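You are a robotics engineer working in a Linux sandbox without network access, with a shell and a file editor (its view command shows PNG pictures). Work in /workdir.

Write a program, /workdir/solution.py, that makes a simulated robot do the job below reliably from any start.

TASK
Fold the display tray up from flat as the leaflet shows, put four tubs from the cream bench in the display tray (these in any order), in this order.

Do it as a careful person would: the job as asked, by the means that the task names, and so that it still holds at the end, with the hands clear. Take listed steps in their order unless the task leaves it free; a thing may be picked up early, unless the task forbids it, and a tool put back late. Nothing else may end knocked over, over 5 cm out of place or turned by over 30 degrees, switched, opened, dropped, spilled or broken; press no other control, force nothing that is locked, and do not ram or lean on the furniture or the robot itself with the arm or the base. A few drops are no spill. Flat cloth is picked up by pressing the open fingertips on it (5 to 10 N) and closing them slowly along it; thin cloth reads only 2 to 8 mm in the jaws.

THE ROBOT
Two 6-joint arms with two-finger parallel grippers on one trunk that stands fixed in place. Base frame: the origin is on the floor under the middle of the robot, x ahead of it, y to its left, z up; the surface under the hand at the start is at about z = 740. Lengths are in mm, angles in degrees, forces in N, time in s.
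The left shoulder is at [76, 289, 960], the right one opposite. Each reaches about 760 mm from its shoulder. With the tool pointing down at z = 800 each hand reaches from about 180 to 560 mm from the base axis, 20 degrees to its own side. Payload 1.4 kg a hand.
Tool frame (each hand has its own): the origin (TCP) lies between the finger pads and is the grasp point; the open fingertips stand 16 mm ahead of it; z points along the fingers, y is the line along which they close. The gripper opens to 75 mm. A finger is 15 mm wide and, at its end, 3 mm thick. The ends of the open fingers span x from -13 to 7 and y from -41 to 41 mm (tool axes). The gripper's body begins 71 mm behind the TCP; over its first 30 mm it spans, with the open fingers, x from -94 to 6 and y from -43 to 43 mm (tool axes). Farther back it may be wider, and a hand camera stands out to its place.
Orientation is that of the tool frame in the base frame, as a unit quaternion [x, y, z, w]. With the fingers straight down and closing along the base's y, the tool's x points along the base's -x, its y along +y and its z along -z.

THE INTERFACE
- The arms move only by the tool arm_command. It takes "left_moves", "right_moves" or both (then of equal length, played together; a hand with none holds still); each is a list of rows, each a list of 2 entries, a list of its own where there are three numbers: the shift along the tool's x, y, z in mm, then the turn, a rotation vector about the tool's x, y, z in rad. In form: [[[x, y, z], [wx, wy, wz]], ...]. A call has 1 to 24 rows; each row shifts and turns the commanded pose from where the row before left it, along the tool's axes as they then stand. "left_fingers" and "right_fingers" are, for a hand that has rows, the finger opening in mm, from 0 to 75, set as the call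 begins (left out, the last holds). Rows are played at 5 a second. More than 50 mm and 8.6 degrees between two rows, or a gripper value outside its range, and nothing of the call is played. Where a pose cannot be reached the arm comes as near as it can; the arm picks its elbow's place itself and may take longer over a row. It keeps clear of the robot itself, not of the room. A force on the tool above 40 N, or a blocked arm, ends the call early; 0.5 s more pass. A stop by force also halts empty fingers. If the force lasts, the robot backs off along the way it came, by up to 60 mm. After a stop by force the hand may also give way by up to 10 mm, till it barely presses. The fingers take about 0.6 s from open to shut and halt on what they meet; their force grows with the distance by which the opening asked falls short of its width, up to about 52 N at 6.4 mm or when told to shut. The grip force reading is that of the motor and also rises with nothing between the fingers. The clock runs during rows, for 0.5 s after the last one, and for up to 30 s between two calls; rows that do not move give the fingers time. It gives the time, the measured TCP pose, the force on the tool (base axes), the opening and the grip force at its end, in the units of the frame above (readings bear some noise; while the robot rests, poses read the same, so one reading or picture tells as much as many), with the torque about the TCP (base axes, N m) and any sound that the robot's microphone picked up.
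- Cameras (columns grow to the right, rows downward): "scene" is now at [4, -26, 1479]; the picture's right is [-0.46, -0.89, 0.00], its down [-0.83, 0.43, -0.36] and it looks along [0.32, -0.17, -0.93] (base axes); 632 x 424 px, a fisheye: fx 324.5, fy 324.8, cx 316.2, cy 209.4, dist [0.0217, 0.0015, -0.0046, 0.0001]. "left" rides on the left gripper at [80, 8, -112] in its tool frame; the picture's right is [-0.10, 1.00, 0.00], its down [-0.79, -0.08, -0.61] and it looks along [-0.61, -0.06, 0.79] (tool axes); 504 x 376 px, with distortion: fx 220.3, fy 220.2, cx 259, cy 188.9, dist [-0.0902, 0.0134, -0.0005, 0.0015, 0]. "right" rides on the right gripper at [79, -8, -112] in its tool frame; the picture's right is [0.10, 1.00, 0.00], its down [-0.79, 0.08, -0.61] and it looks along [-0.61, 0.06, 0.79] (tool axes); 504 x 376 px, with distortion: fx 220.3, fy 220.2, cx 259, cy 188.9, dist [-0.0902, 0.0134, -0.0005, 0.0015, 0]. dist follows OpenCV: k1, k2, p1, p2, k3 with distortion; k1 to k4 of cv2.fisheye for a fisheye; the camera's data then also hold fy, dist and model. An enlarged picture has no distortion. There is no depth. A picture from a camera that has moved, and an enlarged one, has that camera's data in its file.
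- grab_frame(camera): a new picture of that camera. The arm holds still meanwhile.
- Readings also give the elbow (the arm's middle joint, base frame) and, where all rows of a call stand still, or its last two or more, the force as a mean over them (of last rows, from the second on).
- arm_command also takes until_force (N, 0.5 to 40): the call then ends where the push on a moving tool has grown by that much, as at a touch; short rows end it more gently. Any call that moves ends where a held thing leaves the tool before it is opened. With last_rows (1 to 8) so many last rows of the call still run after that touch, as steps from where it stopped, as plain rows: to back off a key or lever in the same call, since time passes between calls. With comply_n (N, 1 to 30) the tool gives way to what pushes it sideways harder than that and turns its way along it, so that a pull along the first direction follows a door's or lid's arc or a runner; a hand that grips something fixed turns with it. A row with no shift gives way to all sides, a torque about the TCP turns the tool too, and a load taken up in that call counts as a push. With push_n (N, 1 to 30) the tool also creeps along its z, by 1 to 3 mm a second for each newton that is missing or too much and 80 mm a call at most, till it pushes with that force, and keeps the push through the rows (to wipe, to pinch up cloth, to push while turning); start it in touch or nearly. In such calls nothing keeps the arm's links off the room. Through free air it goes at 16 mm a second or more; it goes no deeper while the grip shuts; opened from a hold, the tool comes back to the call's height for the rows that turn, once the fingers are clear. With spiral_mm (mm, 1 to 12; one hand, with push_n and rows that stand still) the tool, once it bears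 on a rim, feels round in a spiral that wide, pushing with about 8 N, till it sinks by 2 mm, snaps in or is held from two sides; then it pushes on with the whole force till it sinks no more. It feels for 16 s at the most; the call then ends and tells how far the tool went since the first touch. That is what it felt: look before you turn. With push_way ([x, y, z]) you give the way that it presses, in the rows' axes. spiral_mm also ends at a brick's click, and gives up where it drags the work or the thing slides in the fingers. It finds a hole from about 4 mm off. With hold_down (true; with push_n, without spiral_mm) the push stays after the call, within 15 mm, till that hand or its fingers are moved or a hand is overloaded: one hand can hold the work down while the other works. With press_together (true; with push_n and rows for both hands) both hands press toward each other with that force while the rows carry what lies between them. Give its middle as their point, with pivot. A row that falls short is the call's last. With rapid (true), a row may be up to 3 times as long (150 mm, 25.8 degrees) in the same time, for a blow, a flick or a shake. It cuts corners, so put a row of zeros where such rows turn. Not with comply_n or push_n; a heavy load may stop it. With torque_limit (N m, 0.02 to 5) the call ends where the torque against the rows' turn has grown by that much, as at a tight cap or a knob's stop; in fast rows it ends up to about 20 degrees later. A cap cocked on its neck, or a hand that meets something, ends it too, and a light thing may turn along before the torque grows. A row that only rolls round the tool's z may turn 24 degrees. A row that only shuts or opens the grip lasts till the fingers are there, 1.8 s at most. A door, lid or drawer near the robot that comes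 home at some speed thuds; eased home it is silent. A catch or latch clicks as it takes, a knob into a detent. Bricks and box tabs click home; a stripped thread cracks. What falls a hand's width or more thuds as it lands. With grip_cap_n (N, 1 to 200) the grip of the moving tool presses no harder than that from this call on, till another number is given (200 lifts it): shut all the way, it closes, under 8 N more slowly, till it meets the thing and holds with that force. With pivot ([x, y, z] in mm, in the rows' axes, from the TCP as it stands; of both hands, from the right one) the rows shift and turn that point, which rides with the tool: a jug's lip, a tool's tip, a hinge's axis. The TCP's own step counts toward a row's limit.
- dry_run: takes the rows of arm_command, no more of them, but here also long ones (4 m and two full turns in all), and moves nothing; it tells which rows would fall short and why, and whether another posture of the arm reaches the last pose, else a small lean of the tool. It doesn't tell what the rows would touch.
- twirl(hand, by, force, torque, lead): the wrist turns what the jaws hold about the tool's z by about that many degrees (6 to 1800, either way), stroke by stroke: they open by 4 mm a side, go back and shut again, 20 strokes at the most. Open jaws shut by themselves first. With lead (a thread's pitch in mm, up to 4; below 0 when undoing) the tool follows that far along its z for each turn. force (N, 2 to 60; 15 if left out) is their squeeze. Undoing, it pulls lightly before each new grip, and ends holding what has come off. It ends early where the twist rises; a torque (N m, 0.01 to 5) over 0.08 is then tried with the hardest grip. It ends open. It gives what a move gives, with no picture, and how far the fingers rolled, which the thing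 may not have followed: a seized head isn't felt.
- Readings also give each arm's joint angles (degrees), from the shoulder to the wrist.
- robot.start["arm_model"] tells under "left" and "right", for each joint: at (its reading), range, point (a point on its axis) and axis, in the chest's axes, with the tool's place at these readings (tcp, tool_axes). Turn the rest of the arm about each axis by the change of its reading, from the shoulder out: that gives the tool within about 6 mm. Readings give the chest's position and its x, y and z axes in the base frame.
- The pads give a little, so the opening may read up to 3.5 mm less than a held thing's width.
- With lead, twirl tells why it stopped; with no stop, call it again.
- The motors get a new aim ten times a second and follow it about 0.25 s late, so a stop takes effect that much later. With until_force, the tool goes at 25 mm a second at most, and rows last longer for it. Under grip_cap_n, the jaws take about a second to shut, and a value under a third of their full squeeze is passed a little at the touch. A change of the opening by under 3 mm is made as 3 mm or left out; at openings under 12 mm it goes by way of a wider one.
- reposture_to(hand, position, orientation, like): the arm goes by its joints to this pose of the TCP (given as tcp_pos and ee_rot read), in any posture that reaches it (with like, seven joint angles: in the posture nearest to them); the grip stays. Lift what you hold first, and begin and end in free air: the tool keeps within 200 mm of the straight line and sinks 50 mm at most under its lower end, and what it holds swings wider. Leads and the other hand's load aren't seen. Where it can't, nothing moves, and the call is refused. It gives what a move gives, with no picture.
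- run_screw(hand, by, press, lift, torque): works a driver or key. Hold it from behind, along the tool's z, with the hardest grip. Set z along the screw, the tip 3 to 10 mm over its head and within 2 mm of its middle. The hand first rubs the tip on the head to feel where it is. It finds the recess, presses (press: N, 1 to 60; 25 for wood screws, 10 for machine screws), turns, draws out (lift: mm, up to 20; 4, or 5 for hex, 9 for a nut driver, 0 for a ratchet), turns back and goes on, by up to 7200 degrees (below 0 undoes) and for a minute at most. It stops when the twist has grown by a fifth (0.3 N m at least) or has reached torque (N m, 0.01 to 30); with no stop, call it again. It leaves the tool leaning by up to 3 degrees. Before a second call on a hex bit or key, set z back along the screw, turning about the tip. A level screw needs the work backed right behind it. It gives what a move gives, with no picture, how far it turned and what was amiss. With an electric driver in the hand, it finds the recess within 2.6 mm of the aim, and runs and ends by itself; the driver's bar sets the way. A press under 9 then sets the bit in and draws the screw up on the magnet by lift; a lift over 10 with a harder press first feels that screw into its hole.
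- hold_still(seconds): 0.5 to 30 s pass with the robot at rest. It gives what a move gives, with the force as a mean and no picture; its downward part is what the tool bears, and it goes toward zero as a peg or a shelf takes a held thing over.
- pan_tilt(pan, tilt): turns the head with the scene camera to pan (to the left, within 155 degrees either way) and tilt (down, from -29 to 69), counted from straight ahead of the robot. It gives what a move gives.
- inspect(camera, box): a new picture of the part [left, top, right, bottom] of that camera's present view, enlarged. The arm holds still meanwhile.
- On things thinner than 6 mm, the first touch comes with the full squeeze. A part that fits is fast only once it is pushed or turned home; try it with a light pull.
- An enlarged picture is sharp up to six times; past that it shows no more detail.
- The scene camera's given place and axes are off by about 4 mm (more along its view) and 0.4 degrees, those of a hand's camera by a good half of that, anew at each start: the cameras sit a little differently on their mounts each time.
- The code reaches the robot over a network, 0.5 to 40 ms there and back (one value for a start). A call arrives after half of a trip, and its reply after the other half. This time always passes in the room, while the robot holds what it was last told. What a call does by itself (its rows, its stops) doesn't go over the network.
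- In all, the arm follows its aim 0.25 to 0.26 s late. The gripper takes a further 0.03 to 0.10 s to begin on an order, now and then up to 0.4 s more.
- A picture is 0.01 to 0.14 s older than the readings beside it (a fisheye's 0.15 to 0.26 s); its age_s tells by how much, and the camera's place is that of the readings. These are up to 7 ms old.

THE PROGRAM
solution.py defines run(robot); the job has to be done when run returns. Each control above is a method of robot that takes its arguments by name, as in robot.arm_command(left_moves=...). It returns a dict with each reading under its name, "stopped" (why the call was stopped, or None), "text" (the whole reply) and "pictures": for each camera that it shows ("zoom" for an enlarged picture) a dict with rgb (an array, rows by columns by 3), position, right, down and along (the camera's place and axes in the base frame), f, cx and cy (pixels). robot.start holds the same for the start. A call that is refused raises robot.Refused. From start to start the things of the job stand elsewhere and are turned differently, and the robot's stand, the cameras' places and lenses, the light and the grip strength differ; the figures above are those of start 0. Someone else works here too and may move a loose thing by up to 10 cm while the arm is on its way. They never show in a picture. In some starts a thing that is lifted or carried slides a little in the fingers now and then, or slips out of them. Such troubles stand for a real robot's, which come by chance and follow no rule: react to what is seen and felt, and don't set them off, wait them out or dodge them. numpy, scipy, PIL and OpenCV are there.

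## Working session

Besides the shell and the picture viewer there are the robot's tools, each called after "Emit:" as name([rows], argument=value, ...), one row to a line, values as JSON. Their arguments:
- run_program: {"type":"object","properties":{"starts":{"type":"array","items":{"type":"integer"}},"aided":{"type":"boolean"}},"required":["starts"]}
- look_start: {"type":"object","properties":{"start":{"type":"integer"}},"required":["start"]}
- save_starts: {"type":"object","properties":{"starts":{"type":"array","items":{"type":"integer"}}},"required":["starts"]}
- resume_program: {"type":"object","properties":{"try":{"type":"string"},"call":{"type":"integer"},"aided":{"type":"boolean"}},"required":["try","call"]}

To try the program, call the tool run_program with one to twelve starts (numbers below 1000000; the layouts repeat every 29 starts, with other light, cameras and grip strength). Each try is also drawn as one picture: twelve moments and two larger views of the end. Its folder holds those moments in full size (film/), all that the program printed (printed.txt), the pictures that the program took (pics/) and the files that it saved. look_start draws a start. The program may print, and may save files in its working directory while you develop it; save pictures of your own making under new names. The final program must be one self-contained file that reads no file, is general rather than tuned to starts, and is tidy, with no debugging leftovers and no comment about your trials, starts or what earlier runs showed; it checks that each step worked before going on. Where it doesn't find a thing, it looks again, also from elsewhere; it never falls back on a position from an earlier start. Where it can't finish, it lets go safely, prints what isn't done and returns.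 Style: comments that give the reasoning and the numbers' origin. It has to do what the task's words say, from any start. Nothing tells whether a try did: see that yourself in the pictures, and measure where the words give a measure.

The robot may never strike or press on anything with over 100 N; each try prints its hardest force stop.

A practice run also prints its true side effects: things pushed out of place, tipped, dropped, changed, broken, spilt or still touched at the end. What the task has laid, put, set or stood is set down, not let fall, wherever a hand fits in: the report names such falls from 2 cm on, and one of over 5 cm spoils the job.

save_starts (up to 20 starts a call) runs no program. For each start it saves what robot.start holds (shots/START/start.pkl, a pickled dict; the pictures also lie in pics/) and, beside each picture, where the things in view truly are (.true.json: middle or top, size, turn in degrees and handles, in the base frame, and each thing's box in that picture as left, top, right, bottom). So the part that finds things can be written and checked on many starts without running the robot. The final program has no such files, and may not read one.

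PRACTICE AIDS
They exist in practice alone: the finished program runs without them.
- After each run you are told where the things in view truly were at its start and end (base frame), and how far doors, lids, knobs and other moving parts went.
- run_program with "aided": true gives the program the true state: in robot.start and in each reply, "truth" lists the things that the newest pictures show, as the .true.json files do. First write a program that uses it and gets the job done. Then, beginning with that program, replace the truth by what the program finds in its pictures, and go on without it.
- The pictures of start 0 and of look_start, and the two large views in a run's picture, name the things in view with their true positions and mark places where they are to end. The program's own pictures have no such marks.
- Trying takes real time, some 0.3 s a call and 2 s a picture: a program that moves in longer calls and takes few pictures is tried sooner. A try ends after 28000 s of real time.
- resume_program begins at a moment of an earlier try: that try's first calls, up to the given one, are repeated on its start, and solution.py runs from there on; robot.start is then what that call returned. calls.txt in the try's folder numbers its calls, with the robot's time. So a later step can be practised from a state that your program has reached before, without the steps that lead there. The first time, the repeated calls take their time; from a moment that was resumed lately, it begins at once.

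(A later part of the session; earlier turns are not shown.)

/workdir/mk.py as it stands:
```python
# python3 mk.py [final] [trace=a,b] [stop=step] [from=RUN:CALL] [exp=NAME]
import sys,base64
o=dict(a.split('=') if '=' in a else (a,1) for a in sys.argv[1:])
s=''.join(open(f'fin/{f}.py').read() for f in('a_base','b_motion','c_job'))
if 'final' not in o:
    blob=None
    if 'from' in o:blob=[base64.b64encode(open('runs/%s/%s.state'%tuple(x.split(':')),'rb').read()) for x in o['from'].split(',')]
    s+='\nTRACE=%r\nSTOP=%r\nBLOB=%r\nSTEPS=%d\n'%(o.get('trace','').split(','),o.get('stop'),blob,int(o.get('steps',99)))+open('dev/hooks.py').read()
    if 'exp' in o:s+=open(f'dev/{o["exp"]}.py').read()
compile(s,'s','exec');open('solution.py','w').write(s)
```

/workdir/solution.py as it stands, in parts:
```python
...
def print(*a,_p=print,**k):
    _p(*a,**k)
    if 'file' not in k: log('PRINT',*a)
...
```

Emit:
run_program(starts=[70013,70014,70015], aided=true)

```text
start 70013: the program ran to its end; ended at 140 s after 99 calls; force stops 0; side effects: none; picture: runs/111_start70013/film.png
truly, at the start (base frame, mm): display tray middle [474.0, -37.0, 741.0], turned -108.0 degrees; tub middle [435.0, 224.0, 780.0], turned -76.0 degrees; display tray inside top [478.0, -38.0, 743.0], turned -108.0 degrees; tub middle [410.0, -429.0, 780.0], turned -62.0 degrees; tub middle [539.0, 232.0, 780.0], turned -116.0 degrees; tub middle [403.0, -329.0, 780.0], turned -96.0 degrees; display tray right front ear middle [337.0, -120.0, 741.0], turned to 0.0 degrees (shut 90.0, open 0.0); display tray right inner wall middle [422.0, -195.0, 741.0], turned to 0.0 degrees (shut 90.0, open 0.0); display tray right wall top middle [431.0, -170.0, 741.0],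 turned to 0.0 degrees (shut 90.0, open 0.0); display tray right outer wall middle [439.0, -144.0, 741.0], turned to 0.0 degrees (shut 90.0, open 0.0); display tray front wall middle [374.0, -4.0, 741.0], turned to 0.0 degrees (shut 90.0, open 0.0); display tray right back ear middle [536.0, -185.0, 741.0], turned to 0.0 degrees (shut 90.0, open 0.0); display tray left front ear middle [413.0, 111.0, 741.0], turned to 0.0 degrees (shut 90.0, open 0.0); display tray back wall middle [575.0, -70.0, 741.0], turned to 0.0 degrees (shut 90.0, open 0.0); display tray left outer wall middle [510.0, 70.0, 741.0], turned to 0.0 degrees (shut 90.0, open 0.0); display tray left wall top middle [518.0, 96.0, 741.0], turned to 0.0 degrees (shut 90.0, open 0.0)
truly, at the end (base frame, mm): display tray middle [474.0, -37.0, 741.0], turned -108.0 degrees; tub middle [363.0, 362.0, 780.0], turned -52.0 degrees; display tray inside top [478.0, -38.0, 743.0], turned -108.0 degrees; tub middle [465.0, 374.0, 780.0], turned -97.0 degrees; tub middle [487.0, -354.0, 780.0], turned -99.0 degrees; tub middle [410.0, -429.0, 780.0], turned -62.0 degrees; display tray right inner wall middle [422.0, -195.0, 741.0], turned to 0.0 degrees (shut 90.0, open 0.0); display tray right front ear middle [337.0, -120.0, 741.0], turned to 0.0 degrees (shut 90.0, open 0.0); display tray right wall top middle [431.0, -170.0, 741.0], turned to 0.0 degrees (shut 90.0, open 0.0); display tray right outer wall middle [439.0, -144.0, 741.0], turned to 0.0 degrees (shut 90.0, open 0.0); display tray left front ear middle [413.0, 111.0, 741.0], turned to 0.0 degrees (shut 90.0, open 0.0)
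truly, parts that move: display tray right front ear turns from 90 (shut) to 0 (open) degrees: 0 at the start, 0 to 0 on the way, 0 at the end; display tray right inner wall turns from 90 (shut) to 0 (open) degrees: 0 at the start, 0 to 0 on the way, 0 at the end; display tray right wall top turns from 90 (shut) to 0 (open) degrees: 0 at the start, 0 to 0 on the way, 0 at the end; display tray right outer wall turns from 90 (shut) to 0 (open) degrees: 0 at the start, 0 to 0 on the way, 0 at the end; display tray front wall turns from 90 (shut) to 0 (open) degrees: 0 at the start, 0 to 0 on the way, 0 at the end; display tray right back ear turns from 90 (shut) to 0 (open) degrees: 0 at the start, 0 to 0 on the way, 0 at the end; display tray left front ear turns from 90 (shut) to 0 (open) degrees: 0 at the start, 0 to 0 on the way, 0 at the end; display tray back wall turns from 90 (shut) to 0 (open) degrees: 0 at the start, 0 to 0 on the way, 0 at the end
stand_aside was interrupted: deliberate cut in mid-air

start 70014: the program ran to its end; ended at 138 s after 105 calls; force stops 0; side effects: none; picture: runs/111_start70014/film.png
truly, at the start (base frame, mm): display tray middle [368.0, -29.0, 741.0], turned -99.0 degrees; tub middle [289.0, -279.0, 780.0], turned -121.0 degrees; display tray inside top [371.0, -30.0, 743.0], turned -99.0 degrees; tub middle [495.0, -346.0, 780.0], turned -50.0 degrees; tub middle [410.0, 278.0, 780.0], turned -86.0 degrees; tub middle [298.0, 280.0, 780.0], turned -54.0 degrees; display tray left front ear middle [283.0, 107.0, 741.0], turned to 0.0 degrees (shut 90.0, open 0.0); display tray left wall top middle [389.0, 109.0, 741.0], turned to 0.0 degrees (shut 90.0, open 0.0); display tray left inner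 wall middle [393.0, 136.0, 741.0], turned to 0.0 degrees (shut 90.0, open 0.0); display tray left outer wall middle [385.0, 82.0, 741.0], turned to 0.0 degrees (shut 90.0, open 0.0); display tray front wall middle [263.0, -13.0, 741.0], turned to 0.0 degrees (shut 90.0, open 0.0); display tray right front ear middle [246.0, -133.0, 741.0], turned to 0.0 degrees (shut 90.0, open 0.0); display tray left back ear middle [489.0, 75.0, 741.0], turned to 0.0 degrees (shut 90.0, open 0.0); display tray right outer wall middle [350.0, -140.0, 741.0], turned to 0.0 degrees (shut 90.0, open 0.0); display tray right wall top middle [346.0, -167.0, 741.0], turned to 0.0 degrees (shut 90.0, open 0.0); display tray right inner wall middle [342.0, -194.0, 741.0], turned to 0.0 degrees (shut 90.0, open 0.0)
truly, at the end (base frame, mm): display tray middle [368.0, -29.0, 741.0], turned -99.0 degrees; tub middle [346.0, -314.0, 780.0], turned -130.0 degrees; display tray inside top [371.0, -30.0, 743.0], turned -99.0 degrees; tub middle [411.0, 423.0, 780.0], turned -61.0 degrees; tub middle [312.0, 421.0, 780.0], turned -20.0 degrees; tub middle [495.0, -346.0, 780.0], turned -50.0 degrees; display tray right inner wall middle [342.0, -194.0, 741.0], turned to 0.0 degrees (shut 90.0, open 0.0); display tray right wall top middle [346.0, -167.0, 741.0], turned to 0.0 degrees (shut 90.0, open 0.0); display tray right front ear middle [246.0, -133.0, 741.0], turned to 0.0 degrees (shut 90.0, open 0.0); display tray right outer wall middle [350.0, -140.0, 741.0], turned to 0.0 degrees (shut 90.0, open 0.0); display tray left front ear middle [283.0, 107.0, 741.0], turned to 0.0 degrees (shut 90.0, open 0.0); display tray left inner wall middle [393.0, 136.0, 741.0], turned to 0.0 degrees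 (shut 90.0, open 0.0); display tray right back ear middle [452.0, -165.0, 741.0], turned to 0.0 degrees (shut 90.0, open 0.0); display tray left wall top middle [389.0, 109.0, 741.0], turned to 0.0 degrees (shut 90.0, open 0.0); display tray left outer wall middle [385.0, 82.0, 741.0], turned to 0.0 degrees (shut 90.0, open 0.0)
truly, parts that move: display tray left front ear turns from 90 (shut) to 0 (open) degrees: 0 at the start, 0 to 0 on the way, 0 at the end; display tray left wall top turns from 90 (shut) to 0 (open) degrees: 0 at the start, 0 to 0 on the way, 0 at the end; display tray left inner wall turns from 90 (shut) to 0 (open) degrees: 0 at the start, 0 to 0 on the way, 0 at the end; display tray left outer wall turns from 90 (shut) to 0 (open) degrees: 0 at the start, 0 to 0 on the way, 0 at the end; display tray front wall turns from 90 (shut) to 0 (open) degrees: 0 at the start, 0 to 0 on the way, 0 at the end; display tray right front ear turns from 90 (shut) to 0 (open) degrees: 0 at the start, 0 to 0 on the way, 0 at the end; display tray left back ear turns from 90 (shut) to 0 (open) degrees: 0 at the start, 0 to 0 on the way, 0 at the end; display tray right outer wall turns from 90 (shut) to 0 (open) degrees: 0 at the start, 0 to 0 on the way, 0 at the end
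stand_aside was interrupted: deliberate cut in mid-air

start 70015: the program ran to its end; ended at 160 s after 111 calls; force stops 0; side effects: none; picture: runs/111_start70015/film.png
truly, at the start (base frame, mm): display tray middle [449.0, -39.0, 741.0], turned -108.0 degrees; tub middle [424.0, 205.0, 780.0], turned -73.0 degrees; display tray inside top [453.0, -40.0, 743.0], turned -108.0 degrees; tub middle [560.0, 220.0, 780.0], turned -105.0 degrees; tub middle [570.0, -284.0, 780.0], turned -108.0 degrees; tub middle [447.0, -298.0, 780.0], turned -99.0 degrees; display tray right inner wall middle [396.0, -197.0, 741.0], turned to 0.0 degrees (shut 90.0, open 0.0); display tray right wall top middle [405.0, -171.0, 741.0], turned to 0.0 degrees (shut 90.0, open 0.0)
truly, at the end (base frame, mm): display tray middle [449.0, -39.0, 741.0], turned -108.0 degrees; tub middle [368.0, 365.0, 780.0], turned -47.0 degrees; display tray inside top [453.0, -40.0, 743.0], turned -108.0 degrees; tub middle [451.0, -343.0, 780.0], turned -107.0 degrees; tub middle [455.0, -437.0, 780.0], turned -130.0 degrees; tub middle [467.0, 366.0, 780.0], turned -88.0 degrees; display tray right inner wall middle [396.0, -197.0, 741.0], turned to 0.0 degrees (shut 90.0, open 0.0); display tray right wall top middle [405.0, -171.0, 741.0], turned to 0.0 degrees (shut 90.0, open 0.0); display tray right front ear middle [312.0, -121.0, 741.0], turned to 0.0 degrees (shut 90.0, open 0.0); display tray right outer wall middle [413.0, -145.0, 741.0], turned to 0.0 degrees (shut 90.0, open 0.0); display tray right back ear middle [510.0, -187.0, 741.0], turned to 0.0 degrees (shut 90.0, open 0.0); display tray left front ear middle [388.0, 110.0, 741.0], turned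 to 0.0 degrees (shut 90.0, open 0.0)
truly, parts that move: display tray right inner wall turns from 90 (shut) to 0 (open) degrees: 0 at the start, 0 to 0 on the way, 0 at the end; display tray right wall top turns from 90 (shut) to 0 (open) degrees: 0 at the start, 0 to 0 on the way, 0 at the end; display tray right front ear turns from 90 (shut) to 0 (open) degrees: 0 at the start, 0 to 0 on the way, 0 at the end; display tray right outer wall turns from 90 (shut) to 0 (open) degrees: 0 at the start, 0 to 0 on the way, 0 at the end; display tray left front ear turns from 90 (shut) to 0 (open) degrees: 0 at the start, 0 to 0 on the way, 0 at the end; display tray right back ear turns from 90 (shut) to 0 (open) degrees: 0 at the start, 0 to 0 on the way, 0 at the end; display tray front wall turns from 90 (shut) to 0 (open) degrees: 0 at the start, 0 to 0 on the way, 0 at the end; display tray back wall turns from 90 (shut) to 0 (open) degrees: -0 at the start, -0 to -0 on the way, -0 at the end
stand_aside was interrupted: deliberate cut in mid-air
```

```bash
cd /workdir; for d in runs/111*; do echo $d; grep -B2 -A9 "deliberate" $d/log.txt | cut -c1-200; done
```

```text
runs/111_start70013
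  43    57 seize       l [ 236.8 -120.9   49. ] L [-1  0] e [ 1.3  0.7 -1. ] F [ 0 -2  0] w 46.9 10.2
  44    59 _or_back    l [ 285.  -130.4  171. ] L [-1  0] e [ 4.   2.6 -4.2] F [1 5 0] w 46.9 9.9
PRINT stand_aside was interrupted: deliberate cut in mid-air
  45    65 let_go      l [ 286.3 -130.5   50.5] L [-1  0] e [ 1.3 -0.   0.5] F [0 0 1] w 46.9 10.6
  46    66 let_go      l [ 286.9 -131.4   48.5] L [-1  0] e [ 1.8 -0.9 -1.5] F [1 3 1] w 60.0 0.2
  47    68 back_off    l [ 288.9 -130.4  117.7] L [-1  0] e [ 2.2  0.9 -1.3] F [ 0  1 -2] w 60.0 0.1
   see scene True q 1.00 m 0 [481.6 -42.4] 71.4  | T (474,-37,741|72) 
   found [ 407.6 -332.4] [452.1 271.2] [ 414.3 -431.5] [548.2 226.7] filled 0 | T  (442,276,780) (410,-429,780) (539,232,780) (403,-329,780)
STEP 50 t 70 real 92 right_tub [452.1 271.2] site [435.   0.]
   examine [452.1 271.2] -> None others [ 407.6 -332.4] [452.1 271.2] [ 414.3 -431.5] [548.2 226.7] real 15.3 | T {'centre': [442.0, 276.0, 780.0], 'yaw': -67.0, 'tilt': 0} {'centre': [410.0, -429.0, 
   SNAP 0 examine (474,-37,741|72) 
   see scene True q 1.00 m 0 [481.6 -42.4] 71.4  | T (474,-37,741|72) 
runs/111_start70014
  43    55 seize       r [264.5 -43.2  48. ] L [0 0] e [ 2.3 -0.8 -2. ] F [-1  0  0] w 47.3 9.0
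  44    57 _or_back    r [273.7 -22.8 172. ] L [0 0] e [ 2.  -1.8 -2.9] F [ 0 -3 -2] w 47.3 8.8
PRINT stand_aside was interrupted: deliberate cut in mid-air
  45    63 let_go      r [274.  -24.9  48.3] L [0 0] e [ 0.1 -2.1 -1.7] F [1 0 1] w 47.3 9.0
  46    64 let_go      r [274.5 -24.5  47.6] L [0 0] e [ 0.7 -1.7 -2.4] F [-2  2  0] w 60.3 0.0
  47    66 back_off    r [274.4 -24.4 118.7] L [0 1] e [ 0.1  0.1 -0.2] F [ 1  1 -2] w 60.3 0.0
   see scene True q 1.00 m 0 [358.  -29.7] 81.3  | T (368,-29,741|81) 
   found [400.7 278.7] [ 298.7 -292.6] [289.5 280.1] [ 487.8 -344.8] filled 0 | T  (306,-293,780) (495,-346,780) (410,278,780) (298,280,780)
STEP 50 t 67 real 86 right_tub [ 298.7 -292.6] site [430.  75.]
   examine [ 298.7 -292.6] -> None others [400.7 278.7] [ 298.7 -292.6] [289.5 280.1] [ 487.8 -344.8] real 15.1 | T {'centre': [306.0, -293.0, 780.0], 'yaw': -124.0, 'tilt': 0} {'centre': [495.0, -346
   SNAP 0 examine (368,-29,741|81) 
   see scene True q 1.00 m 0 [358.3 -29.6] 81.3  | T (368,-29,741|81) 
runs/111_start70015
  43    56 seize       l [ 223.2 -103.1   48. ] L [0 0] e [ 1. -1. -2.] F [-1  3  0] w 47.4 11.1
  44    58 _or_back    l [ 288.8 -123.3  174.1] L [0 0] e [ 1.   0.2 -0.9] F [2 5 1] w 47.4 11.0
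PRINT stand_aside was interrupted: deliberate cut in mid-air
  45    64 let_go      l [ 288.9 -124.7   50.1] L [-1  0] e [ 0.  -1.3  0.1] F [ 0 -1  2] w 47.4 10.8
  46    65 let_go      l [ 289.4 -124.1   49.2] L [-1  0] e [ 0.6 -0.8 -0.8] F [-1 -5  1] w 60.2 0.0
  47    67 back_off    l [ 290.2 -122.4  119.2] L [-1  0] e [1.  1.6 0.2] F [ 0  1 -1] w 60.2 0.1
   see scene True q 0.94 m 0 [451.  -43.9] 71.2  | T (449,-39,741|72) 
   found [ 571.9 -288.3] [430.7 271. ] [ 448.4 -301.5] [563.9 214.6] filled 0 | T  (426,275,780) (560,220,780) (570,-284,780) (447,-298,780)
STEP 50 t 69 real 88 right_tub [430.7 271. ] site [435.   5.]
   examine [430.7 271. ] -> None others [ 571.9 -288.3] [430.7 271. ] [ 448.4 -301.5] [563.9 214.6] real 15.4 | T {'centre': [426.0, 275.0, 780.0], 'yaw': -62.0, 'tilt': 0} {'centre': [560.0, 220.0, 7
   SNAP 0 examine (449,-39,741|72) 
   see scene True q 0.95 m 0 [451.  -43.9] 71.2  | T (449,-39,741|72) 
```

```bash
cd /workdir; python3 mk.py final; cp solution.py solution_final_112.py; cp -r fin fin_112; md5sum solution.py; wc solution.py; python3 - <<'E'
import ast,re
s=open('solution.py').read();t=ast.parse(s)
names=set()
for n in ast.walk(t):
    if isinstance(n,(ast.FunctionDef,ast.ClassDef)):names.add(n.name)
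    elif isinstance(n,ast.alias):names.add((n.asname or n.name).split('.')[0])
    elif isinstance(n,ast.Name) and isinstance(n.ctx,ast.Store):names.add(n.id)
    elif isinstance(n,ast.Attribute) and isinstance(n.ctx,ast.Store):names.add(n.attr)
    elif isinstance(n,ast.arg):names.add(n.arg)
print('used once:',[n for n in names if len(re.findall(r'\b'+n+r'\b',s))<2])
print('long lines',[i for i,l in enumerate(s.split('\n'),1) if len(l)>110])
for i,l in enumerate(s.split('\n'),1):
    if re.search(r'open\(|truth|\btrial|\bstart \d|debug|TODO|\bruns?\b|print\(|pickle|sleep',l):print(i,l.strip())
E
```

```text
a73ae9d75ce0daedbbb9c883d8f0d667  solution.py
  2359  15280 119483 solution.py
used once: ['run']
long lines []
2221 print(f"{name} was interrupted: {reason}")
2352 def run(robot):
2356 print("Done: the tray is folded and locked, and the four tubs stand in it.")
2359 print(f"Stopped, because {reason}. Not done: {job.report()}.")
```

Emit:
run_program(starts=[80001,80002,80003,80004,80005,80006,80007,80008,80009,80010,80011,80012])

```text
start 80001: the program ran to its end; ended at 581 s after 360 calls; force stops 0; side effects: none; picture: runs/112_start80001/film.png
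truly, at the start (base frame, mm): display tray middle [493.0, 40.0, 741.0], turned 27.0 degrees; tub middle [480.0, 333.0, 780.0], turned -84.0 degrees; display tray inside top [492.0, 44.0, 743.0], turned 27.0 degrees; tub middle [497.0, -309.0, 780.0], turned -120.0 degrees; tub middle [502.0, -178.0, 780.0], turned -120.0 degrees; tub middle [449.0, 216.0, 780.0], turned -63.0 degrees; display tray left inner wall middle [344.0, -35.0, 741.0], turned to 0.0 degrees (shut 90.0, open 0.0); display tray left wall top middle [369.0, -23.0, 741.0], turned to 0.0 degrees (shut 90.0, open 0.0); display tray left front ear middle [432.0, -107.0, 741.0], turned to 0.0 degrees (shut 90.0, open 0.0); display tray left outer wall middle [393.0, -10.0, 741.0], turned to 0.0 degrees (shut 90.0, open 0.0); display tray left back ear middle [338.0, 79.0, 741.0], turned to 0.0 degrees (shut 90.0, open 0.0); display tray front wall middle [541.0, -54.0, 741.0], turned to 0.0 degrees (shut 90.0, open 0.0); display tray back wall middle [446.0, 135.0, 741.0], turned to 0.0 degrees (shut 90.0, open 0.0); display tray right outer wall middle [594.0, 91.0, 741.0], turned to 0.0 degrees (shut 90.0, open 0.0); display tray right front ear middle [649.0, 2.0, 741.0], turned to 0.0 degrees (shut 90.0, open 0.0); display tray right wall top middle [618.0, 103.0, 741.0], turned to 0.0 degrees (shut 90.0, open 0.0)
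truly, at the end (base frame, mm): display tray middle [449.0, -7.0, 741.0], turned 92.0 degrees; tub middle [411.0, 30.0, 783.0], turned -59.0 degrees; display tray inside top [445.0, -7.0, 743.0], turned 92.0 degrees; tub middle [415.0, -43.0, 783.0], turned -121.0 degrees; tub middle [479.0, 33.0, 783.0], turned -169.0 degrees; tub middle [480.0, -42.0, 783.0], turned -88.0 degrees; display tray left back ear middle [407.0, -94.0, 765.0], turned to 89.7 degrees (shut 90.0, open 0.0); display tray left wall top middle [452.0, -92.0, 790.0], turned to 90.3 degrees (shut 90.0, open 0.0); display tray right back ear middle [400.0, 76.0, 765.0], turned to 89.7 degrees (shut 90.0, open 0.0)
truly, parts that move: display tray left inner wall turns from 90 (shut) to 0 (open) degrees: 0 at the start, 0 to 110.3 on the way, 88.9 at the end; display tray left wall top turns from 90 (shut) to 0 (open) degrees: 0 at the start, 0 to 99.8 on the way, 90.3 at the end; display tray left front ear turns from 90 (shut) to 0 (open) degrees: 0 at the start, -78.2 to 159.1 on the way, 89.6 at the end; display tray left outer wall turns from 90 (shut) to 0 (open) degrees: 0 at the start, 0 to 92.6 on the way, 89.4 at the end; display tray left back ear turns from 90 (shut) to 0 (open) degrees: 0 at the start, -78.2 to 160.5 on the way, 89.7 at the end; display tray front wall turns from 90 (shut) to 0 (open) degrees: 0 at the start, -0.1 to 161 on the way, 89.3 at the end; display tray back wall turns from 90 (shut) to 0 (open) degrees: 0 at the start, -0.1 to 161.1 on the way, 89.3 at the end; display tray right outer wall turns from 90 (shut) to 0 (open) degrees: 0 at the start, 0 to 90.5 on the way, 89.4 at the end
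Done: the tray is folded and locked, and the four tubs stand in it.

start 80002: the program ran to its end; ended at 551 s after 350 calls; force stops 0; side effects: none; picture: runs/112_start80002/film.png
truly, at the start (base frame, mm): display tray middle [421.0, 42.0, 741.0], turned -62.0 degrees; tub middle [384.0, 345.0, 780.0], turned -132.0 degrees; display tray inside top [425.0, 44.0, 743.0], turned -62.0 degrees; tub middle [257.0, -255.0, 780.0], turned -92.0 degrees; tub middle [299.0, 269.0, 780.0], turned -64.0 degrees; tub middle [453.0, -345.0, 780.0], turned -52.0 degrees; display tray left inner wall middle [343.0, 189.0, 741.0], turned to 0.0 degrees (shut 90.0, open 0.0); display tray left wall top middle [356.0, 166.0, 741.0], turned to 0.0 degrees (shut 90.0, open 0.0); display tray right front ear middle [386.0, -114.0, 741.0], turned to 0.0 degrees (shut 90.0, open 0.0); display tray left outer wall middle [368.0, 141.0, 741.0], turned to 0.0 degrees (shut 90.0, open 0.0); display tray front wall middle [328.0, -7.0, 741.0], turned to 0.0 degrees (shut 90.0, open 0.0); display tray left back ear middle [456.0, 198.0, 741.0], turned to 0.0 degrees (shut 90.0, open 0.0); display tray left front ear middle [272.0, 101.0, 741.0], turned to 0.0 degrees (shut 90.0, open 0.0); display tray right outer wall middle [474.0, -57.0, 741.0], turned to 0.0 degrees (shut 90.0, open 0.0); display tray right wall top middle [486.0, -82.0, 741.0], turned to 0.0 degrees (shut 90.0, open 0.0); display tray right inner wall middle [499.0, -105.0, 741.0], turned to 0.0 degrees (shut 90.0, open 0.0)
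truly, at the end (base frame, mm): display tray middle [431.0, -6.0, 741.0], turned 90.0 degrees; tub middle [398.0, 31.0, 783.0], turned -66.0 degrees; display tray inside top [427.0, -6.0, 743.0], turned 90.0 degrees; tub middle [462.0, -42.0, 783.0], turned -13.0 degrees; tub middle [466.0, 35.0, 783.0], turned 136.0 degrees; tub middle [399.0, -41.0, 783.0], turned -99.0 degrees; display tray left back ear middle [386.0, -91.0, 765.0], turned to 89.7 degrees (shut 90.0, open 0.0); display tray right back ear middle [385.0, 79.0, 765.0], turned to 89.7 degrees (shut 90.0, open 0.0); display tray left wall top middle [432.0, -91.0, 790.0], turned to 90.0 degrees (shut 90.0, open 0.0); display tray right wall top middle [431.0, 80.0, 790.0], turned to 90.0 degrees (shut 90.0, open 0.0); display tray left outer wall middle [432.0, -94.0, 766.0], turned to 89.4 degrees (shut 90.0, open 0.0)
truly, parts that move: display tray left inner wall turns from 90 (shut) to 0 (open) degrees: 0 at the start, 0 to 112.3 on the way, 89.2 at the end; display tray left wall top turns from 90 (shut) to 0 (open) degrees: 0 at the start, -0.2 to 99.4 on the way, 90 at the end; display tray right front ear turns from 90 (shut) to 0 (open) degrees: 0 at the start, -78.9 to 172 on the way, 89.7 at the end; display tray left outer wall turns from 90 (shut) to 0 (open) degrees: 0 at the start, 0 to 92.6 on the way, 89.4 at the end; display tray front wall turns from 90 (shut) to 0 (open) degrees: 0 at the start, -0.1 to 161.3 on the way, 89.3 at the end; display tray left back ear turns from 90 (shut) to 0 (open) degrees: 0 at the start, -77.9 to 160.3 on the way, 89.7 at the end; display tray left front ear turns from 90 (shut) to 0 (open) degrees: 0 at the start, -78.9 to 160.4 on the way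, 89.6 at the end; display tray right outer wall turns from 90 (shut) to 0 (open) degrees: 0 at the start, 0 to 90.5 on the way, 89.4 at the end
Done: the tray is folded and locked, and the four tubs stand in it.

start 80003: the program ran to its end; ended at 585 s after 366 calls; force stops 0; side effects: none; picture: runs/112_start80003/film.png
truly, at the start (base frame, mm): display tray middle [504.0, -61.0, 741.0], turned -83.0 degrees; tub middle [464.0, -385.0, 780.0], turned -84.0 degrees; display tray inside top [508.0, -61.0, 743.0], turned -83.0 degrees; tub middle [454.0, 218.0, 780.0], turned -65.0 degrees; tub middle [401.0, -294.0, 780.0], turned -75.0 degrees; tub middle [358.0, 219.0, 780.0], turned -92.0 degrees; display tray right front ear middle [414.0, -194.0, 741.0], turned to 0.0 degrees (shut 90.0, open 0.0); display tray front wall middle [399.0, -73.0, 741.0], turned to 0.0 degrees (shut 90.0, open 0.0); display tray right outer wall middle [516.0, -173.0, 741.0], turned to 0.0 degrees (shut 90.0, open 0.0); display tray right wall top middle [520.0, -200.0, 741.0], turned to 0.0 degrees (shut 90.0, open 0.0); display tray right inner wall middle [523.0, -227.0, 741.0], turned to 0.0 degrees (shut 90.0, open 0.0); display tray left front ear middle [386.0, 48.0, 741.0], turned to 0.0 degrees (shut 90.0, open 0.0); display tray left wall top middle [488.0, 78.0, 741.0], turned to 0.0 degrees (shut 90.0, open 0.0); display tray left inner wall middle [485.0, 105.0, 741.0], turned to 0.0 degrees (shut 90.0, open 0.0); display tray left outer wall middle [491.0, 51.0, 741.0], turned to 0.0 degrees (shut 90.0, open 0.0); display tray right back ear middle [621.0, -170.0, 741.0], turned to 0.0 degrees (shut 90.0, open 0.0)
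truly, at the end (base frame, mm): display tray middle [455.0, -15.0, 741.0], turned 91.0 degrees; tub middle [422.0, -51.0, 783.0], turned -74.0 degrees; display tray inside top [451.0, -15.0, 743.0], turned 91.0 degrees; tub middle [481.0, 26.0, 783.0], turned -87.0 degrees; tub middle [417.0, 26.0, 783.0], turned -86.0 degrees; tub middle [488.0, -55.0, 783.0], turned 8.0 degrees; display tray left back ear middle [410.0, -100.0, 765.0], turned to 89.7 degrees (shut 90.0, open 0.0); display tray left wall top middle [455.0, -100.0, 790.0], turned to 90.0 degrees (shut 90.0, open 0.0); display tray right back ear middle [408.0, 70.0, 765.0], turned to 89.7 degrees (shut 90.0, open 0.0)
truly, parts that move: display tray right front ear turns from 90 (shut) to 0 (open) degrees: 0 at the start, -78.3 to 169.5 on the way, 89.7 at the end; display tray front wall turns from 90 (shut) to 0 (open) degrees: 0 at the start, -0.1 to 161.1 on the way, 89.3 at the end; display tray right outer wall turns from 90 (shut) to 0 (open) degrees: 0 at the start, 0 to 90.5 on the way, 89.4 at the end; display tray right wall top turns from 90 (shut) to 0 (open) degrees: 0 at the start, 0 to 99.8 on the way, 92.9 at the end; display tray right inner wall turns from 90 (shut) to 0 (open) degrees: 0 at the start, 0 to 109.3 on the way, 86.2 at the end; display tray left front ear turns from 90 (shut) to 0 (open) degrees: 0 at the start, -78.3 to 159.6 on the way, 89.6 at the end; display tray left wall top turns from 90 (shut) to 0 (open) degrees: 0 at the start, -0.1 to 99.5 on the way, 90 at the end; display tray left inner wall turns from 90 (shut) to 0 (open) degrees: 0 at the start, 0 to 111.1 on the way, 89.1 at the end
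Done: the tray is folded and locked, and the four tubs stand in it.

start 80004: the program ran to its end; ended at 583 s after 367 calls; force stops 0; side effects: none; picture: runs/112_start80004/film.png
truly, at the start (base frame, mm): display tray middle [503.0, 55.0, 741.0], turned -106.0 degrees; tub middle [391.0, 382.0, 780.0], turned -65.0 degrees; display tray inside top [507.0, 54.0, 743.0], turned -106.0 degrees; tub middle [328.0, 222.0, 780.0], turned -98.0 degrees; tub middle [353.0, -188.0, 780.0], turned -78.0 degrees; tub middle [531.0, -198.0, 780.0], turned -85.0 degrees; display tray right front ear middle [369.0, -32.0, 741.0], turned to 0.0 degrees (shut 90.0, open 0.0); display tray left front ear middle [437.0, 201.0, 741.0], turned to 0.0 degrees (shut 90.0, open 0.0); display tray right inner wall middle [456.0, -105.0, 741.0], turned to 0.0 degrees (shut 90.0, open 0.0); display tray right wall top middle [464.0, -79.0, 741.0], turned to 0.0 degrees (shut 90.0, open 0.0); display tray front wall middle [401.0, 85.0, 741.0], turned to 0.0 degrees (shut 90.0, open 0.0); display tray right outer wall middle [471.0, -53.0, 741.0], turned to 0.0 degrees (shut 90.0, open 0.0); display tray left outer wall middle [534.0, 163.0, 741.0], turned to 0.0 degrees (shut 90.0, open 0.0); display tray left wall top middle [542.0, 189.0, 741.0], turned to 0.0 degrees (shut 90.0, open 0.0); display tray left inner wall middle [550.0, 215.0, 741.0], turned to 0.0 degrees (shut 90.0, open 0.0); display tray right back ear middle [569.0, -91.0, 741.0], turned to 0.0 degrees (shut 90.0, open 0.0)
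truly, at the end (base frame, mm): display tray middle [429.0, -13.0, 741.0], turned -89.0 degrees; tub middle [462.0, 30.0, 783.0], turned -166.0 degrees; display tray inside top [433.0, -13.0, 743.0], turned -89.0 degrees; tub middle [462.0, -50.0, 783.0], turned -65.0 degrees; tub middle [396.0, -48.0, 783.0], turned -94.0 degrees; tub middle [395.0, 25.0, 783.0], turned -88.0 degrees; display tray right front ear middle [386.0, -99.0, 765.0], turned to 89.7 degrees (shut 90.0, open 0.0); display tray right wall top middle [431.0, -98.0, 789.0], turned to 91.7 degrees (shut 90.0, open 0.0); display tray left front ear middle [382.0, 71.0, 765.0], turned to 89.7 degrees (shut 90.0, open 0.0); display tray right outer wall middle [431.0, -101.0, 766.0], turned to 89.4 degrees (shut 90.0, open 0.0)
truly, parts that move: display tray right front ear turns from 90 (shut) to 0 (open) degrees: 0 at the start, -78.6 to 160.4 on the way, 89.7 at the end; display tray left front ear turns from 90 (shut) to 0 (open) degrees: 0 at the start, -77.9 to 165 on the way, 89.7 at the end; display tray right inner wall turns from 90 (shut) to 0 (open) degrees: 0 at the start, 0 to 111.9 on the way, 87.5 at the end; display tray right wall top turns from 90 (shut) to 0 (open) degrees: 0 at the start, -0.1 to 99.3 on the way, 91.7 at the end; display tray front wall turns from 90 (shut) to 0 (open) degrees: 0 at the start, -0.1 to 161.2 on the way, 89.3 at the end; display tray right outer wall turns from 90 (shut) to 0 (open) degrees: 0 at the start, 0 to 92.3 on the way, 89.4 at the end; display tray left outer wall turns from 90 (shut) to 0 (open) degrees: 0 at the start, 0 to 90.5 on the way, 89.4 at the end; display tray left wall top turns from 90 (shut) to 0 (open) degrees: 0 at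 the start, -0.7 to 99.9 on the way, 90.1 at the end
Done: the tray is folded and locked, and the four tubs stand in it.

start 80005: the program ran to its end; ended at 601 s after 380 calls; force stops 0; side effects: none; picture: runs/112_start80005/film.png
truly, at the start (base frame, mm): display tray middle [445.0, -43.0, 741.0], turned 117.0 degrees; tub middle [373.0, 314.0, 780.0], turned -72.0 degrees; display tray inside top [441.0, -45.0, 743.0], turned 117.0 degrees; tub middle [371.0, -327.0, 780.0], turned -101.0 degrees; tub middle [573.0, 258.0, 780.0], turned -125.0 degrees; tub middle [516.0, -294.0, 780.0], turned -53.0 degrees; display tray left back ear middle [408.0, -199.0, 741.0], turned to 0.0 degrees (shut 90.0, open 0.0); display tray right inner wall middle [368.0, 105.0, 741.0], turned to 0.0 degrees (shut 90.0, open 0.0); display tray right wall top middle [381.0, 81.0, 741.0], turned to 0.0 degrees (shut 90.0, open 0.0); display tray back wall middle [351.0, -92.0, 741.0], turned to 0.0 degrees (shut 90.0, open 0.0); display tray right back ear middle [296.0, 17.0, 741.0], turned to 0.0 degrees (shut 90.0, open 0.0); display tray right outer wall middle [393.0, 57.0, 741.0], turned to 0.0 degrees (shut 90.0, open 0.0); display tray left outer wall middle [497.0, -143.0, 741.0], turned to 0.0 degrees (shut 90.0, open 0.0); display tray left wall top middle [509.0, -168.0, 741.0], turned to 0.0 degrees (shut 90.0, open 0.0); display tray left inner wall middle [521.0, -191.0, 741.0], turned to 0.0 degrees (shut 90.0, open 0.0); display tray right front ear middle [482.0, 113.0, 741.0], turned to 0.0 degrees (shut 90.0, open 0.0)
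truly, at the end (base frame, mm): display tray middle [443.0, -7.0, 741.0], turned -88.0 degrees; tub middle [479.0, -46.0, 783.0], turned -3.0 degrees; display tray inside top [447.0, -7.0, 743.0], turned -88.0 degrees; tub middle [410.0, -47.0, 783.0], turned -93.0 degrees; tub middle [474.0, 37.0, 783.0], turned 166.0 degrees; tub middle [406.0, 29.0, 783.0], turned -83.0 degrees; display tray right front ear middle [401.0, -93.0, 765.0], turned to 89.7 degrees (shut 90.0, open 0.0); display tray right wall top middle [446.0, -92.0, 789.0], turned to 93.1 degrees (shut 90.0, open 0.0); display tray right outer wall middle [446.0, -95.0, 766.0], turned to 89.4 degrees (shut 90.0, open 0.0); display tray left front ear middle [396.0, 77.0, 765.0], turned to 89.7 degrees (shut 90.0, open 0.0)
truly, parts that move: display tray left back ear turns from 90 (shut) to 0 (open) degrees: 0 at the start, -78 to 162.7 on the way, 89.7 at the end; display tray right inner wall turns from 90 (shut) to 0 (open) degrees: 0 at the start, 0 to 113.5 on the way, 86 at the end; display tray right wall top turns from 90 (shut) to 0 (open) degrees: 0 at the start, 0 to 99.2 on the way, 93.1 at the end; display tray back wall turns from 90 (shut) to 0 (open) degrees: 0 at the start, -0.1 to 161 on the way, 89.4 at the end; display tray right back ear turns from 90 (shut) to 0 (open) degrees: 0 at the start, -78 to 160.8 on the way, 89.6 at the end; display tray right outer wall turns from 90 (shut) to 0 (open) degrees: 0 at the start, 0 to 92.5 on the way, 89.4 at the end; display tray left outer wall turns from 90 (shut) to 0 (open) degrees: 0 at the start, 0 to 90.5 on the way, 89.4 at the end; display tray left wall top turns from 90 (shut) to 0 (open) degrees: 0 at the start, -0.7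 to 99.9 on the way, 90.1 at the end
Done: the tray is folded and locked, and the four tubs stand in it.

start 80006: the program ran to its end; ended at 592 s after 380 calls; force stops 0; side effects: none; picture: runs/112_start80006/film.png
truly, at the start (base frame, mm): display tray middle [403.0, 10.0, 741.0], turned -101.0 degrees; tub middle [495.0, 258.0, 780.0], turned -127.0 degrees; display tray inside top [407.0, 9.0, 743.0], turned -101.0 degrees; tub middle [494.0, -277.0, 780.0], turned -63.0 degrees; tub middle [329.0, 260.0, 780.0], turned -120.0 degrees; tub middle [326.0, -283.0, 780.0], turned -83.0 degrees; display tray right inner wall middle [370.0, -153.0, 741.0], turned to 0.0 degrees (shut 90.0, open 0.0); display tray right wall top middle [375.0, -127.0, 741.0], turned to 0.0 degrees (shut 90.0, open 0.0); display tray right outer wall middle [381.0, -100.0, 741.0], turned to 0.0 degrees (shut 90.0, open 0.0); display tray right front ear middle [277.0, -88.0, 741.0], turned to 0.0 degrees (shut 90.0, open 0.0); display tray right back ear middle [481.0, -130.0, 741.0], turned to 0.0 degrees (shut 90.0, open 0.0); display tray front wall middle [299.0, 31.0, 741.0], turned to 0.0 degrees (shut 90.0, open 0.0); display tray left front ear middle [325.0, 150.0, 741.0], turned to 0.0 degrees (shut 90.0, open 0.0); display tray back wall middle [506.0, -11.0, 741.0], turned to 0.0 degrees (shut 90.0, open 0.0); display tray left outer wall middle [425.0, 120.0, 741.0], turned to 0.0 degrees (shut 90.0, open 0.0); display tray left wall top middle [431.0, 147.0, 741.0], turned to 0.0 degrees (shut 90.0, open 0.0)
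truly, at the end (base frame, mm): display tray middle [440.0, -11.0, 741.0], turned -90.0 degrees; tub middle [405.0, 26.0, 783.0], turned -120.0 degrees; display tray inside top [444.0, -11.0, 743.0], turned -90.0 degrees; tub middle [473.0, 30.0, 783.0], turned 156.0 degrees; tub middle [473.0, -48.0, 783.0], turned -34.0 degrees; tub middle [406.0, -48.0, 783.0], turned -81.0 degrees; display tray right front ear middle [395.0, -97.0, 765.0], turned to 89.7 degrees (shut 90.0, open 0.0); display tray left front ear middle [394.0, 74.0, 765.0], turned to 89.7 degrees (shut 90.0, open 0.0); display tray right wall top middle [440.0, -97.0, 789.0], turned to 90.6 degrees (shut 90.0, open 0.0)
truly, parts that move: display tray right inner wall turns from 90 (shut) to 0 (open) degrees: 0 at the start, 0 to 111.9 on the way, 88.6 at the end; display tray right wall top turns from 90 (shut) to 0 (open) degrees: 0 at the start, 0 to 99.8 on the way, 90.6 at the end; display tray right outer wall turns from 90 (shut) to 0 (open) degrees: 0 at the start, 0 to 92.3 on the way, 89.4 at the end; display tray right front ear turns from 90 (shut) to 0 (open) degrees: 0 at the start, -78.1 to 160.9 on the way, 89.7 at the end; display tray right back ear turns from 90 (shut) to 0 (open) degrees: 0 at the start, -78.4 to 159.1 on the way, 89.6 at the end; display tray front wall turns from 90 (shut) to 0 (open) degrees: 0 at the start, -0.1 to 161 on the way, 89.3 at the end; display tray left front ear turns from 90 (shut) to 0 (open) degrees: 0 at the start, -77.4 to 161.7 on the way, 89.7 at the end; display tray back wall turns from 90 (shut) to 0 (open) degrees: 0 at the start, -0.1 to 161.2 on the way, 89.3 at the end
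Done: the tray is folded and locked, and the four tubs stand in it.

start 80007: the program ran to its end; ended at 558 s after 359 calls; force stops 0; side effects: none; picture: runs/112_start80007/film.png
truly, at the start (base frame, mm): display tray middle [438.0, 89.0, 741.0], turned 129.0 degrees; tub middle [315.0, 339.0, 780.0], turned -85.0 degrees; display tray inside top [435.0, 87.0, 743.0], turned 129.0 degrees; tub middle [387.0, -214.0, 780.0], turned -84.0 degrees; tub middle [489.0, -302.0, 780.0], turned -123.0 degrees; tub middle [547.0, 288.0, 780.0], turned -133.0 degrees; display tray right inner wall middle [334.0, 219.0, 741.0], turned to 0.0 degrees (shut 90.0, open 0.0); display tray right wall top middle [350.0, 198.0, 741.0], turned to 0.0 degrees (shut 90.0, open 0.0); display tray right outer wall middle [367.0, 177.0, 741.0], turned to 0.0 degrees (shut 90.0, open 0.0); display tray left back ear middle [432.0, -71.0, 741.0], turned to 0.0 degrees (shut 90.0, open 0.0); display tray right back ear middle [280.0, 119.0, 741.0], turned to 0.0 degrees (shut 90.0, open 0.0); display tray back wall middle [355.0, 23.0, 741.0], turned to 0.0 degrees (shut 90.0, open 0.0); display tray right front ear middle [443.0, 249.0, 741.0], turned to 0.0 degrees (shut 90.0, open 0.0); display tray front wall middle [520.0, 155.0, 741.0], turned to 0.0 degrees (shut 90.0, open 0.0); display tray left outer wall middle [508.0, 1.0, 741.0], turned to 0.0 degrees (shut 90.0, open 0.0); display tray left wall top middle [525.0, -20.0, 741.0], turned to 0.0 degrees (shut 90.0, open 0.0)
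truly, at the end (base frame, mm): display tray middle [432.0, 3.0, 741.0], turned -87.0 degrees; tub middle [464.0, 44.0, 783.0], turned 146.0 degrees; display tray inside top [436.0, 3.0, 743.0], turned -87.0 degrees; tub middle [395.0, 37.0, 783.0], turned -103.0 degrees; tub middle [396.0, -35.0, 783.0], turned -79.0 degrees; tub middle [463.0, -35.0, 783.0], turned -89.0 degrees; display tray right front ear middle [391.0, -84.0, 765.0], turned to 89.7 degrees (shut 90.0, open 0.0); display tray left front ear middle [383.0, 86.0, 765.0], turned to 89.7 degrees (shut 90.0, open 0.0); display tray left wall top middle [428.0, 88.0, 789.0], turned to 91.8 degrees (shut 90.0, open 0.0); display tray right wall top middle [436.0, -82.0, 790.0], turned to 89.6 degrees (shut 90.0, open 0.0)
truly, parts that move: display tray right inner wall turns from 90 (shut) to 0 (open) degrees: 0 at the start, 0 to 110 on the way, 89.6 at the end; display tray right wall top turns from 90 (shut) to 0 (open) degrees: 0 at the start, -0.1 to 99.9 on the way, 89.6 at the end; display tray right outer wall turns from 90 (shut) to 0 (open) degrees: 0 at the start, 0 to 92.9 on the way, 89.4 at the end; display tray left back ear turns from 90 (shut) to 0 (open) degrees: 0 at the start, -78.3 to 167.7 on the way, 89.7 at the end; display tray right back ear turns from 90 (shut) to 0 (open) degrees: 0 at the start, -78.8 to 159.2 on the way, 89.6 at the end; display tray back wall turns from 90 (shut) to 0 (open) degrees: 0 at the start, -0.1 to 161.2 on the way, 89.3 at the end; display tray right front ear turns from 90 (shut) to 0 (open) degrees: 0 at the start, -78.2 to 160 on the way, 89.7 at the end; display tray front wall turns from 90 (shut) to 0 (open) degrees: 0 at the start,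 -0.1 to 161.1 on the way, 89.3 at the end
Done: the tray is folded and locked, and the four tubs stand in it.

start 80008: the program ran to its end; ended at 576 s after 370 calls; force stops 0; side effects: none; picture: runs/112_start80008/film.png
truly, at the start (base frame, mm): display tray middle [445.0, -42.0, 741.0], turned -52.0 degrees; tub middle [501.0, -373.0, 780.0], turned -97.0 degrees; display tray inside top [448.0, -40.0, 743.0], turned -52.0 degrees; tub middle [360.0, 208.0, 780.0], turned -113.0 degrees; tub middle [402.0, -282.0, 780.0], turned -127.0 degrees; tub middle [366.0, 294.0, 780.0], turned -100.0 degrees; display tray left inner wall middle [341.0, 88.0, 741.0], turned to 0.0 degrees (shut 90.0, open 0.0); display tray left wall top middle [358.0, 67.0, 741.0], turned to 0.0 degrees (shut 90.0, open 0.0); display tray left outer wall middle [375.0, 46.0, 741.0], turned to 0.0 degrees (shut 90.0, open 0.0); display tray left front ear middle [288.0, -12.0, 741.0], turned to 0.0 degrees (shut 90.0, open 0.0); display tray left back ear middle [451.0, 118.0, 741.0], turned to 0.0 degrees (shut 90.0, open 0.0); display tray front wall middle [362.0, -108.0, 741.0], turned to 0.0 degrees (shut 90.0, open 0.0); display tray right front ear middle [439.0, -202.0, 741.0], turned to 0.0 degrees (shut 90.0, open 0.0); display tray back wall middle [528.0, 23.0, 741.0], turned to 0.0 degrees (shut 90.0, open 0.0); display tray right outer wall middle [515.0, -130.0, 741.0], turned to 0.0 degrees (shut 90.0, open 0.0); display tray right wall top middle [532.0, -152.0, 741.0], turned to 0.0 degrees (shut 90.0, open 0.0)
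truly, at the end (base frame, mm): display tray middle [441.0, -8.0, 741.0], turned 93.0 degrees; tub middle [404.0, -48.0, 783.0], turned -126.0 degrees; display tray inside top [437.0, -8.0, 743.0], turned 93.0 degrees; tub middle [473.0, 34.0, 783.0], turned -151.0 degrees; tub middle [402.0, 29.0, 783.0], turned -106.0 degrees; tub middle [474.0, -46.0, 783.0], turned -56.0 degrees; display tray left back ear middle [399.0, -95.0, 765.0], turned to 89.7 degrees (shut 90.0, open 0.0); display tray left wall top middle [445.0, -93.0, 790.0], turned to 90.5 degrees (shut 90.0, open 0.0)
truly, parts that move: display tray left inner wall turns from 90 (shut) to 0 (open) degrees: 0 at the start, -0.1 to 110.8 on the way, 88.6 at the end; display tray left wall top turns from 90 (shut) to 0 (open) degrees: 0 at the start, 0 to 99.2 on the way, 90.5 at the end; display tray left outer wall turns from 90 (shut) to 0 (open) degrees: 0 at the start, 0 to 91.4 on the way, 89.4 at the end; display tray left front ear turns from 90 (shut) to 0 (open) degrees: 0 at the start, -77.5 to 159.4 on the way, 89.6 at the end; display tray left back ear turns from 90 (shut) to 0 (open) degrees: 0 at the start, -78 to 160.3 on the way, 89.7 at the end; display tray front wall turns from 90 (shut) to 0 (open) degrees: 0 at the start, -0.1 to 160.9 on the way, 89.3 at the end; display tray right front ear turns from 90 (shut) to 0 (open) degrees: 0 at the start, -77.5 to 163.9 on the way, 89.7 at the end; display tray back wall turns from 90 (shut) to 0 (open) degrees: 0 at the start, -0.1 to 161 on the way, 89.3 at the end
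Done: the tray is folded and locked, and the four tubs stand in it.

start 80009: the program ran to its end; ended at 581 s after 376 calls; force stops 0; side effects: none; picture: runs/112_start80009/film.png
truly, at the start (base frame, mm): display tray middle [419.0, 18.0, 741.0], turned -115.0 degrees; tub middle [465.0, 268.0, 780.0], turned -114.0 degrees; display tray inside top [422.0, 16.0, 743.0], turned -115.0 degrees; tub middle [282.0, 250.0, 780.0], turned -101.0 degrees; tub middle [456.0, -306.0, 780.0], turned -77.0 degrees; tub middle [305.0, -270.0, 780.0], turned -100.0 degrees; display tray right inner wall middle [349.0, -134.0, 741.0], turned to 0.0 degrees (shut 90.0, open 0.0); display tray right wall top middle [360.0, -109.0, 741.0], turned to 0.0 degrees (shut 90.0, open 0.0); display tray right outer wall middle [371.0, -84.0, 741.0], turned to 0.0 degrees (shut 90.0, open 0.0); display tray right back ear middle [462.0, -136.0, 741.0], turned to 0.0 degrees (shut 90.0, open 0.0); display tray right front ear middle [273.0, -49.0, 741.0], turned to 0.0 degrees (shut 90.0, open 0.0); display tray front wall middle [323.0, 62.0, 741.0], turned to 0.0 degrees (shut 90.0, open 0.0); display tray left front ear middle [375.0, 172.0, 741.0], turned to 0.0 degrees (shut 90.0, open 0.0); display tray back wall middle [514.0, -27.0, 741.0], turned to 0.0 degrees (shut 90.0, open 0.0); display tray left outer wall middle [466.0, 120.0, 741.0], turned to 0.0 degrees (shut 90.0, open 0.0); display tray left wall top middle [477.0, 145.0, 741.0], turned to 0.0 degrees (shut 90.0, open 0.0)
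truly, at the end (base frame, mm): display tray middle [430.0, 6.0, 741.0], turned -88.0 degrees; tub middle [462.0, 48.0, 783.0], turned 178.0 degrees; display tray inside top [434.0, 7.0, 743.0], turned -88.0 degrees; tub middle [392.0, 41.0, 783.0], turned -96.0 degrees; tub middle [396.0, -31.0, 783.0], turned -94.0 degrees; tub middle [464.0, -31.0, 783.0], turned -43.0 degrees; display tray left front ear middle [382.0, 90.0, 765.0], turned to 89.7 degrees (shut 90.0, open 0.0); display tray right front ear middle [389.0, -80.0, 765.0], turned to 89.7 degrees (shut 90.0, open 0.0); display tray left wall top middle [427.0, 92.0, 789.0], turned to 94.0 degrees (shut 90.0, open 0.0); display tray right wall top middle [434.0, -79.0, 789.0], turned to 92.9 degrees (shut 90.0, open 0.0); display tray left outer wall middle [427.0, 95.0, 766.0], turned to 89.4 degrees (shut 90.0, open 0.0)
truly, parts that move: display tray right inner wall turns from 90 (shut) to 0 (open) degrees: 0 at the start, 0 to 110.6 on the way, 86.3 at the end; display tray right wall top turns from 90 (shut) to 0 (open) degrees: 0 at the start, 0 to 99.8 on the way, 92.9 at the end; display tray right outer wall turns from 90 (shut) to 0 (open) degrees: 0 at the start, 0 to 92.4 on the way, 89.4 at the end; display tray right back ear turns from 90 (shut) to 0 (open) degrees: 0 at the start, -78.1 to 159.1 on the way, 89.6 at the end; display tray right front ear turns from 90 (shut) to 0 (open) degrees: 0 at the start, -78.5 to 159.9 on the way, 89.7 at the end; display tray front wall turns from 90 (shut) to 0 (open) degrees: 0 at the start, -0.1 to 161.1 on the way, 89.3 at the end; display tray left front ear turns from 90 (shut) to 0 (open) degrees: 0 at the start, -78.5 to 161.9 on the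 way, 89.7 at the end; display tray back wall turns from 90 (shut) to 0 (open) degrees: 0 at the start, -0.1 to 161.1 on the way, 89.3 at the end
Done: the tray is folded and locked, and the four tubs stand in it.

start 80010: the program ran to its end; ended at 572 s after 371 calls; force stops 0; side effects: none; picture: runs/112_start80010/film.png
truly, at the start (base frame, mm): display tray middle [492.0, -66.0, 741.0], turned -94.0 degrees; tub middle [339.0, -258.0, 780.0], turned -119.0 degrees; display tray inside top [496.0, -67.0, 743.0], turned -94.0 degrees; tub middle [301.0, -342.0, 780.0], turned -90.0 degrees; tub middle [296.0, 257.0, 780.0], turned -56.0 degrees; tub middle [455.0, 282.0, 780.0], turned -61.0 degrees; display tray left front ear middle [397.0, 63.0, 741.0], turned to 0.0 degrees (shut 90.0, open 0.0); display tray front wall middle [387.0, -58.0, 741.0], turned to 0.0 degrees (shut 90.0, open 0.0); display tray left outer wall middle [500.0, 46.0, 741.0], turned to 0.0 degrees (shut 90.0, open 0.0); display tray left wall top middle [503.0, 73.0, 741.0], turned to 0.0 degrees (shut 90.0, open 0.0); display tray left inner wall middle [505.0, 100.0, 741.0], turned to 0.0 degrees (shut 90.0, open 0.0); display tray right front ear middle [379.0, -180.0, 741.0], turned to 0.0 degrees (shut 90.0, open 0.0); display tray right outer wall middle [484.0, -178.0, 741.0], turned to 0.0 degrees (shut 90.0, open 0.0); display tray right wall top middle [482.0, -206.0, 741.0], turned to 0.0 degrees (shut 90.0, open 0.0); display tray right inner wall middle [480.0, -233.0, 741.0], turned to 0.0 degrees (shut 90.0, open 0.0); display tray left back ear middle [605.0, 47.0, 741.0], turned to 0.0 degrees (shut 90.0, open 0.0)
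truly, at the end (base frame, mm): display tray middle [439.0, -3.0, 741.0], turned -88.0 degrees; tub middle [470.0, -38.0, 783.0], turned -97.0 degrees; display tray inside top [443.0, -2.0, 743.0], turned -88.0 degrees; tub middle [470.0, 39.0, 783.0], turned -141.0 degrees; tub middle [404.0, 30.0, 783.0], turned -54.0 degrees; tub middle [404.0, -41.0, 783.0], turned -74.0 degrees; display tray right front ear middle [397.0, -89.0, 765.0], turned to 89.7 degrees (shut 90.0, open 0.0); display tray right wall top middle [442.0, -88.0, 789.0], turned to 92.6 degrees (shut 90.0, open 0.0); display tray right outer wall middle [442.0, -91.0, 766.0], turned to 89.4 degrees (shut 90.0, open 0.0); display tray left front ear middle [390.0, 81.0, 765.0], turned to 89.7 degrees (shut 90.0, open 0.0)
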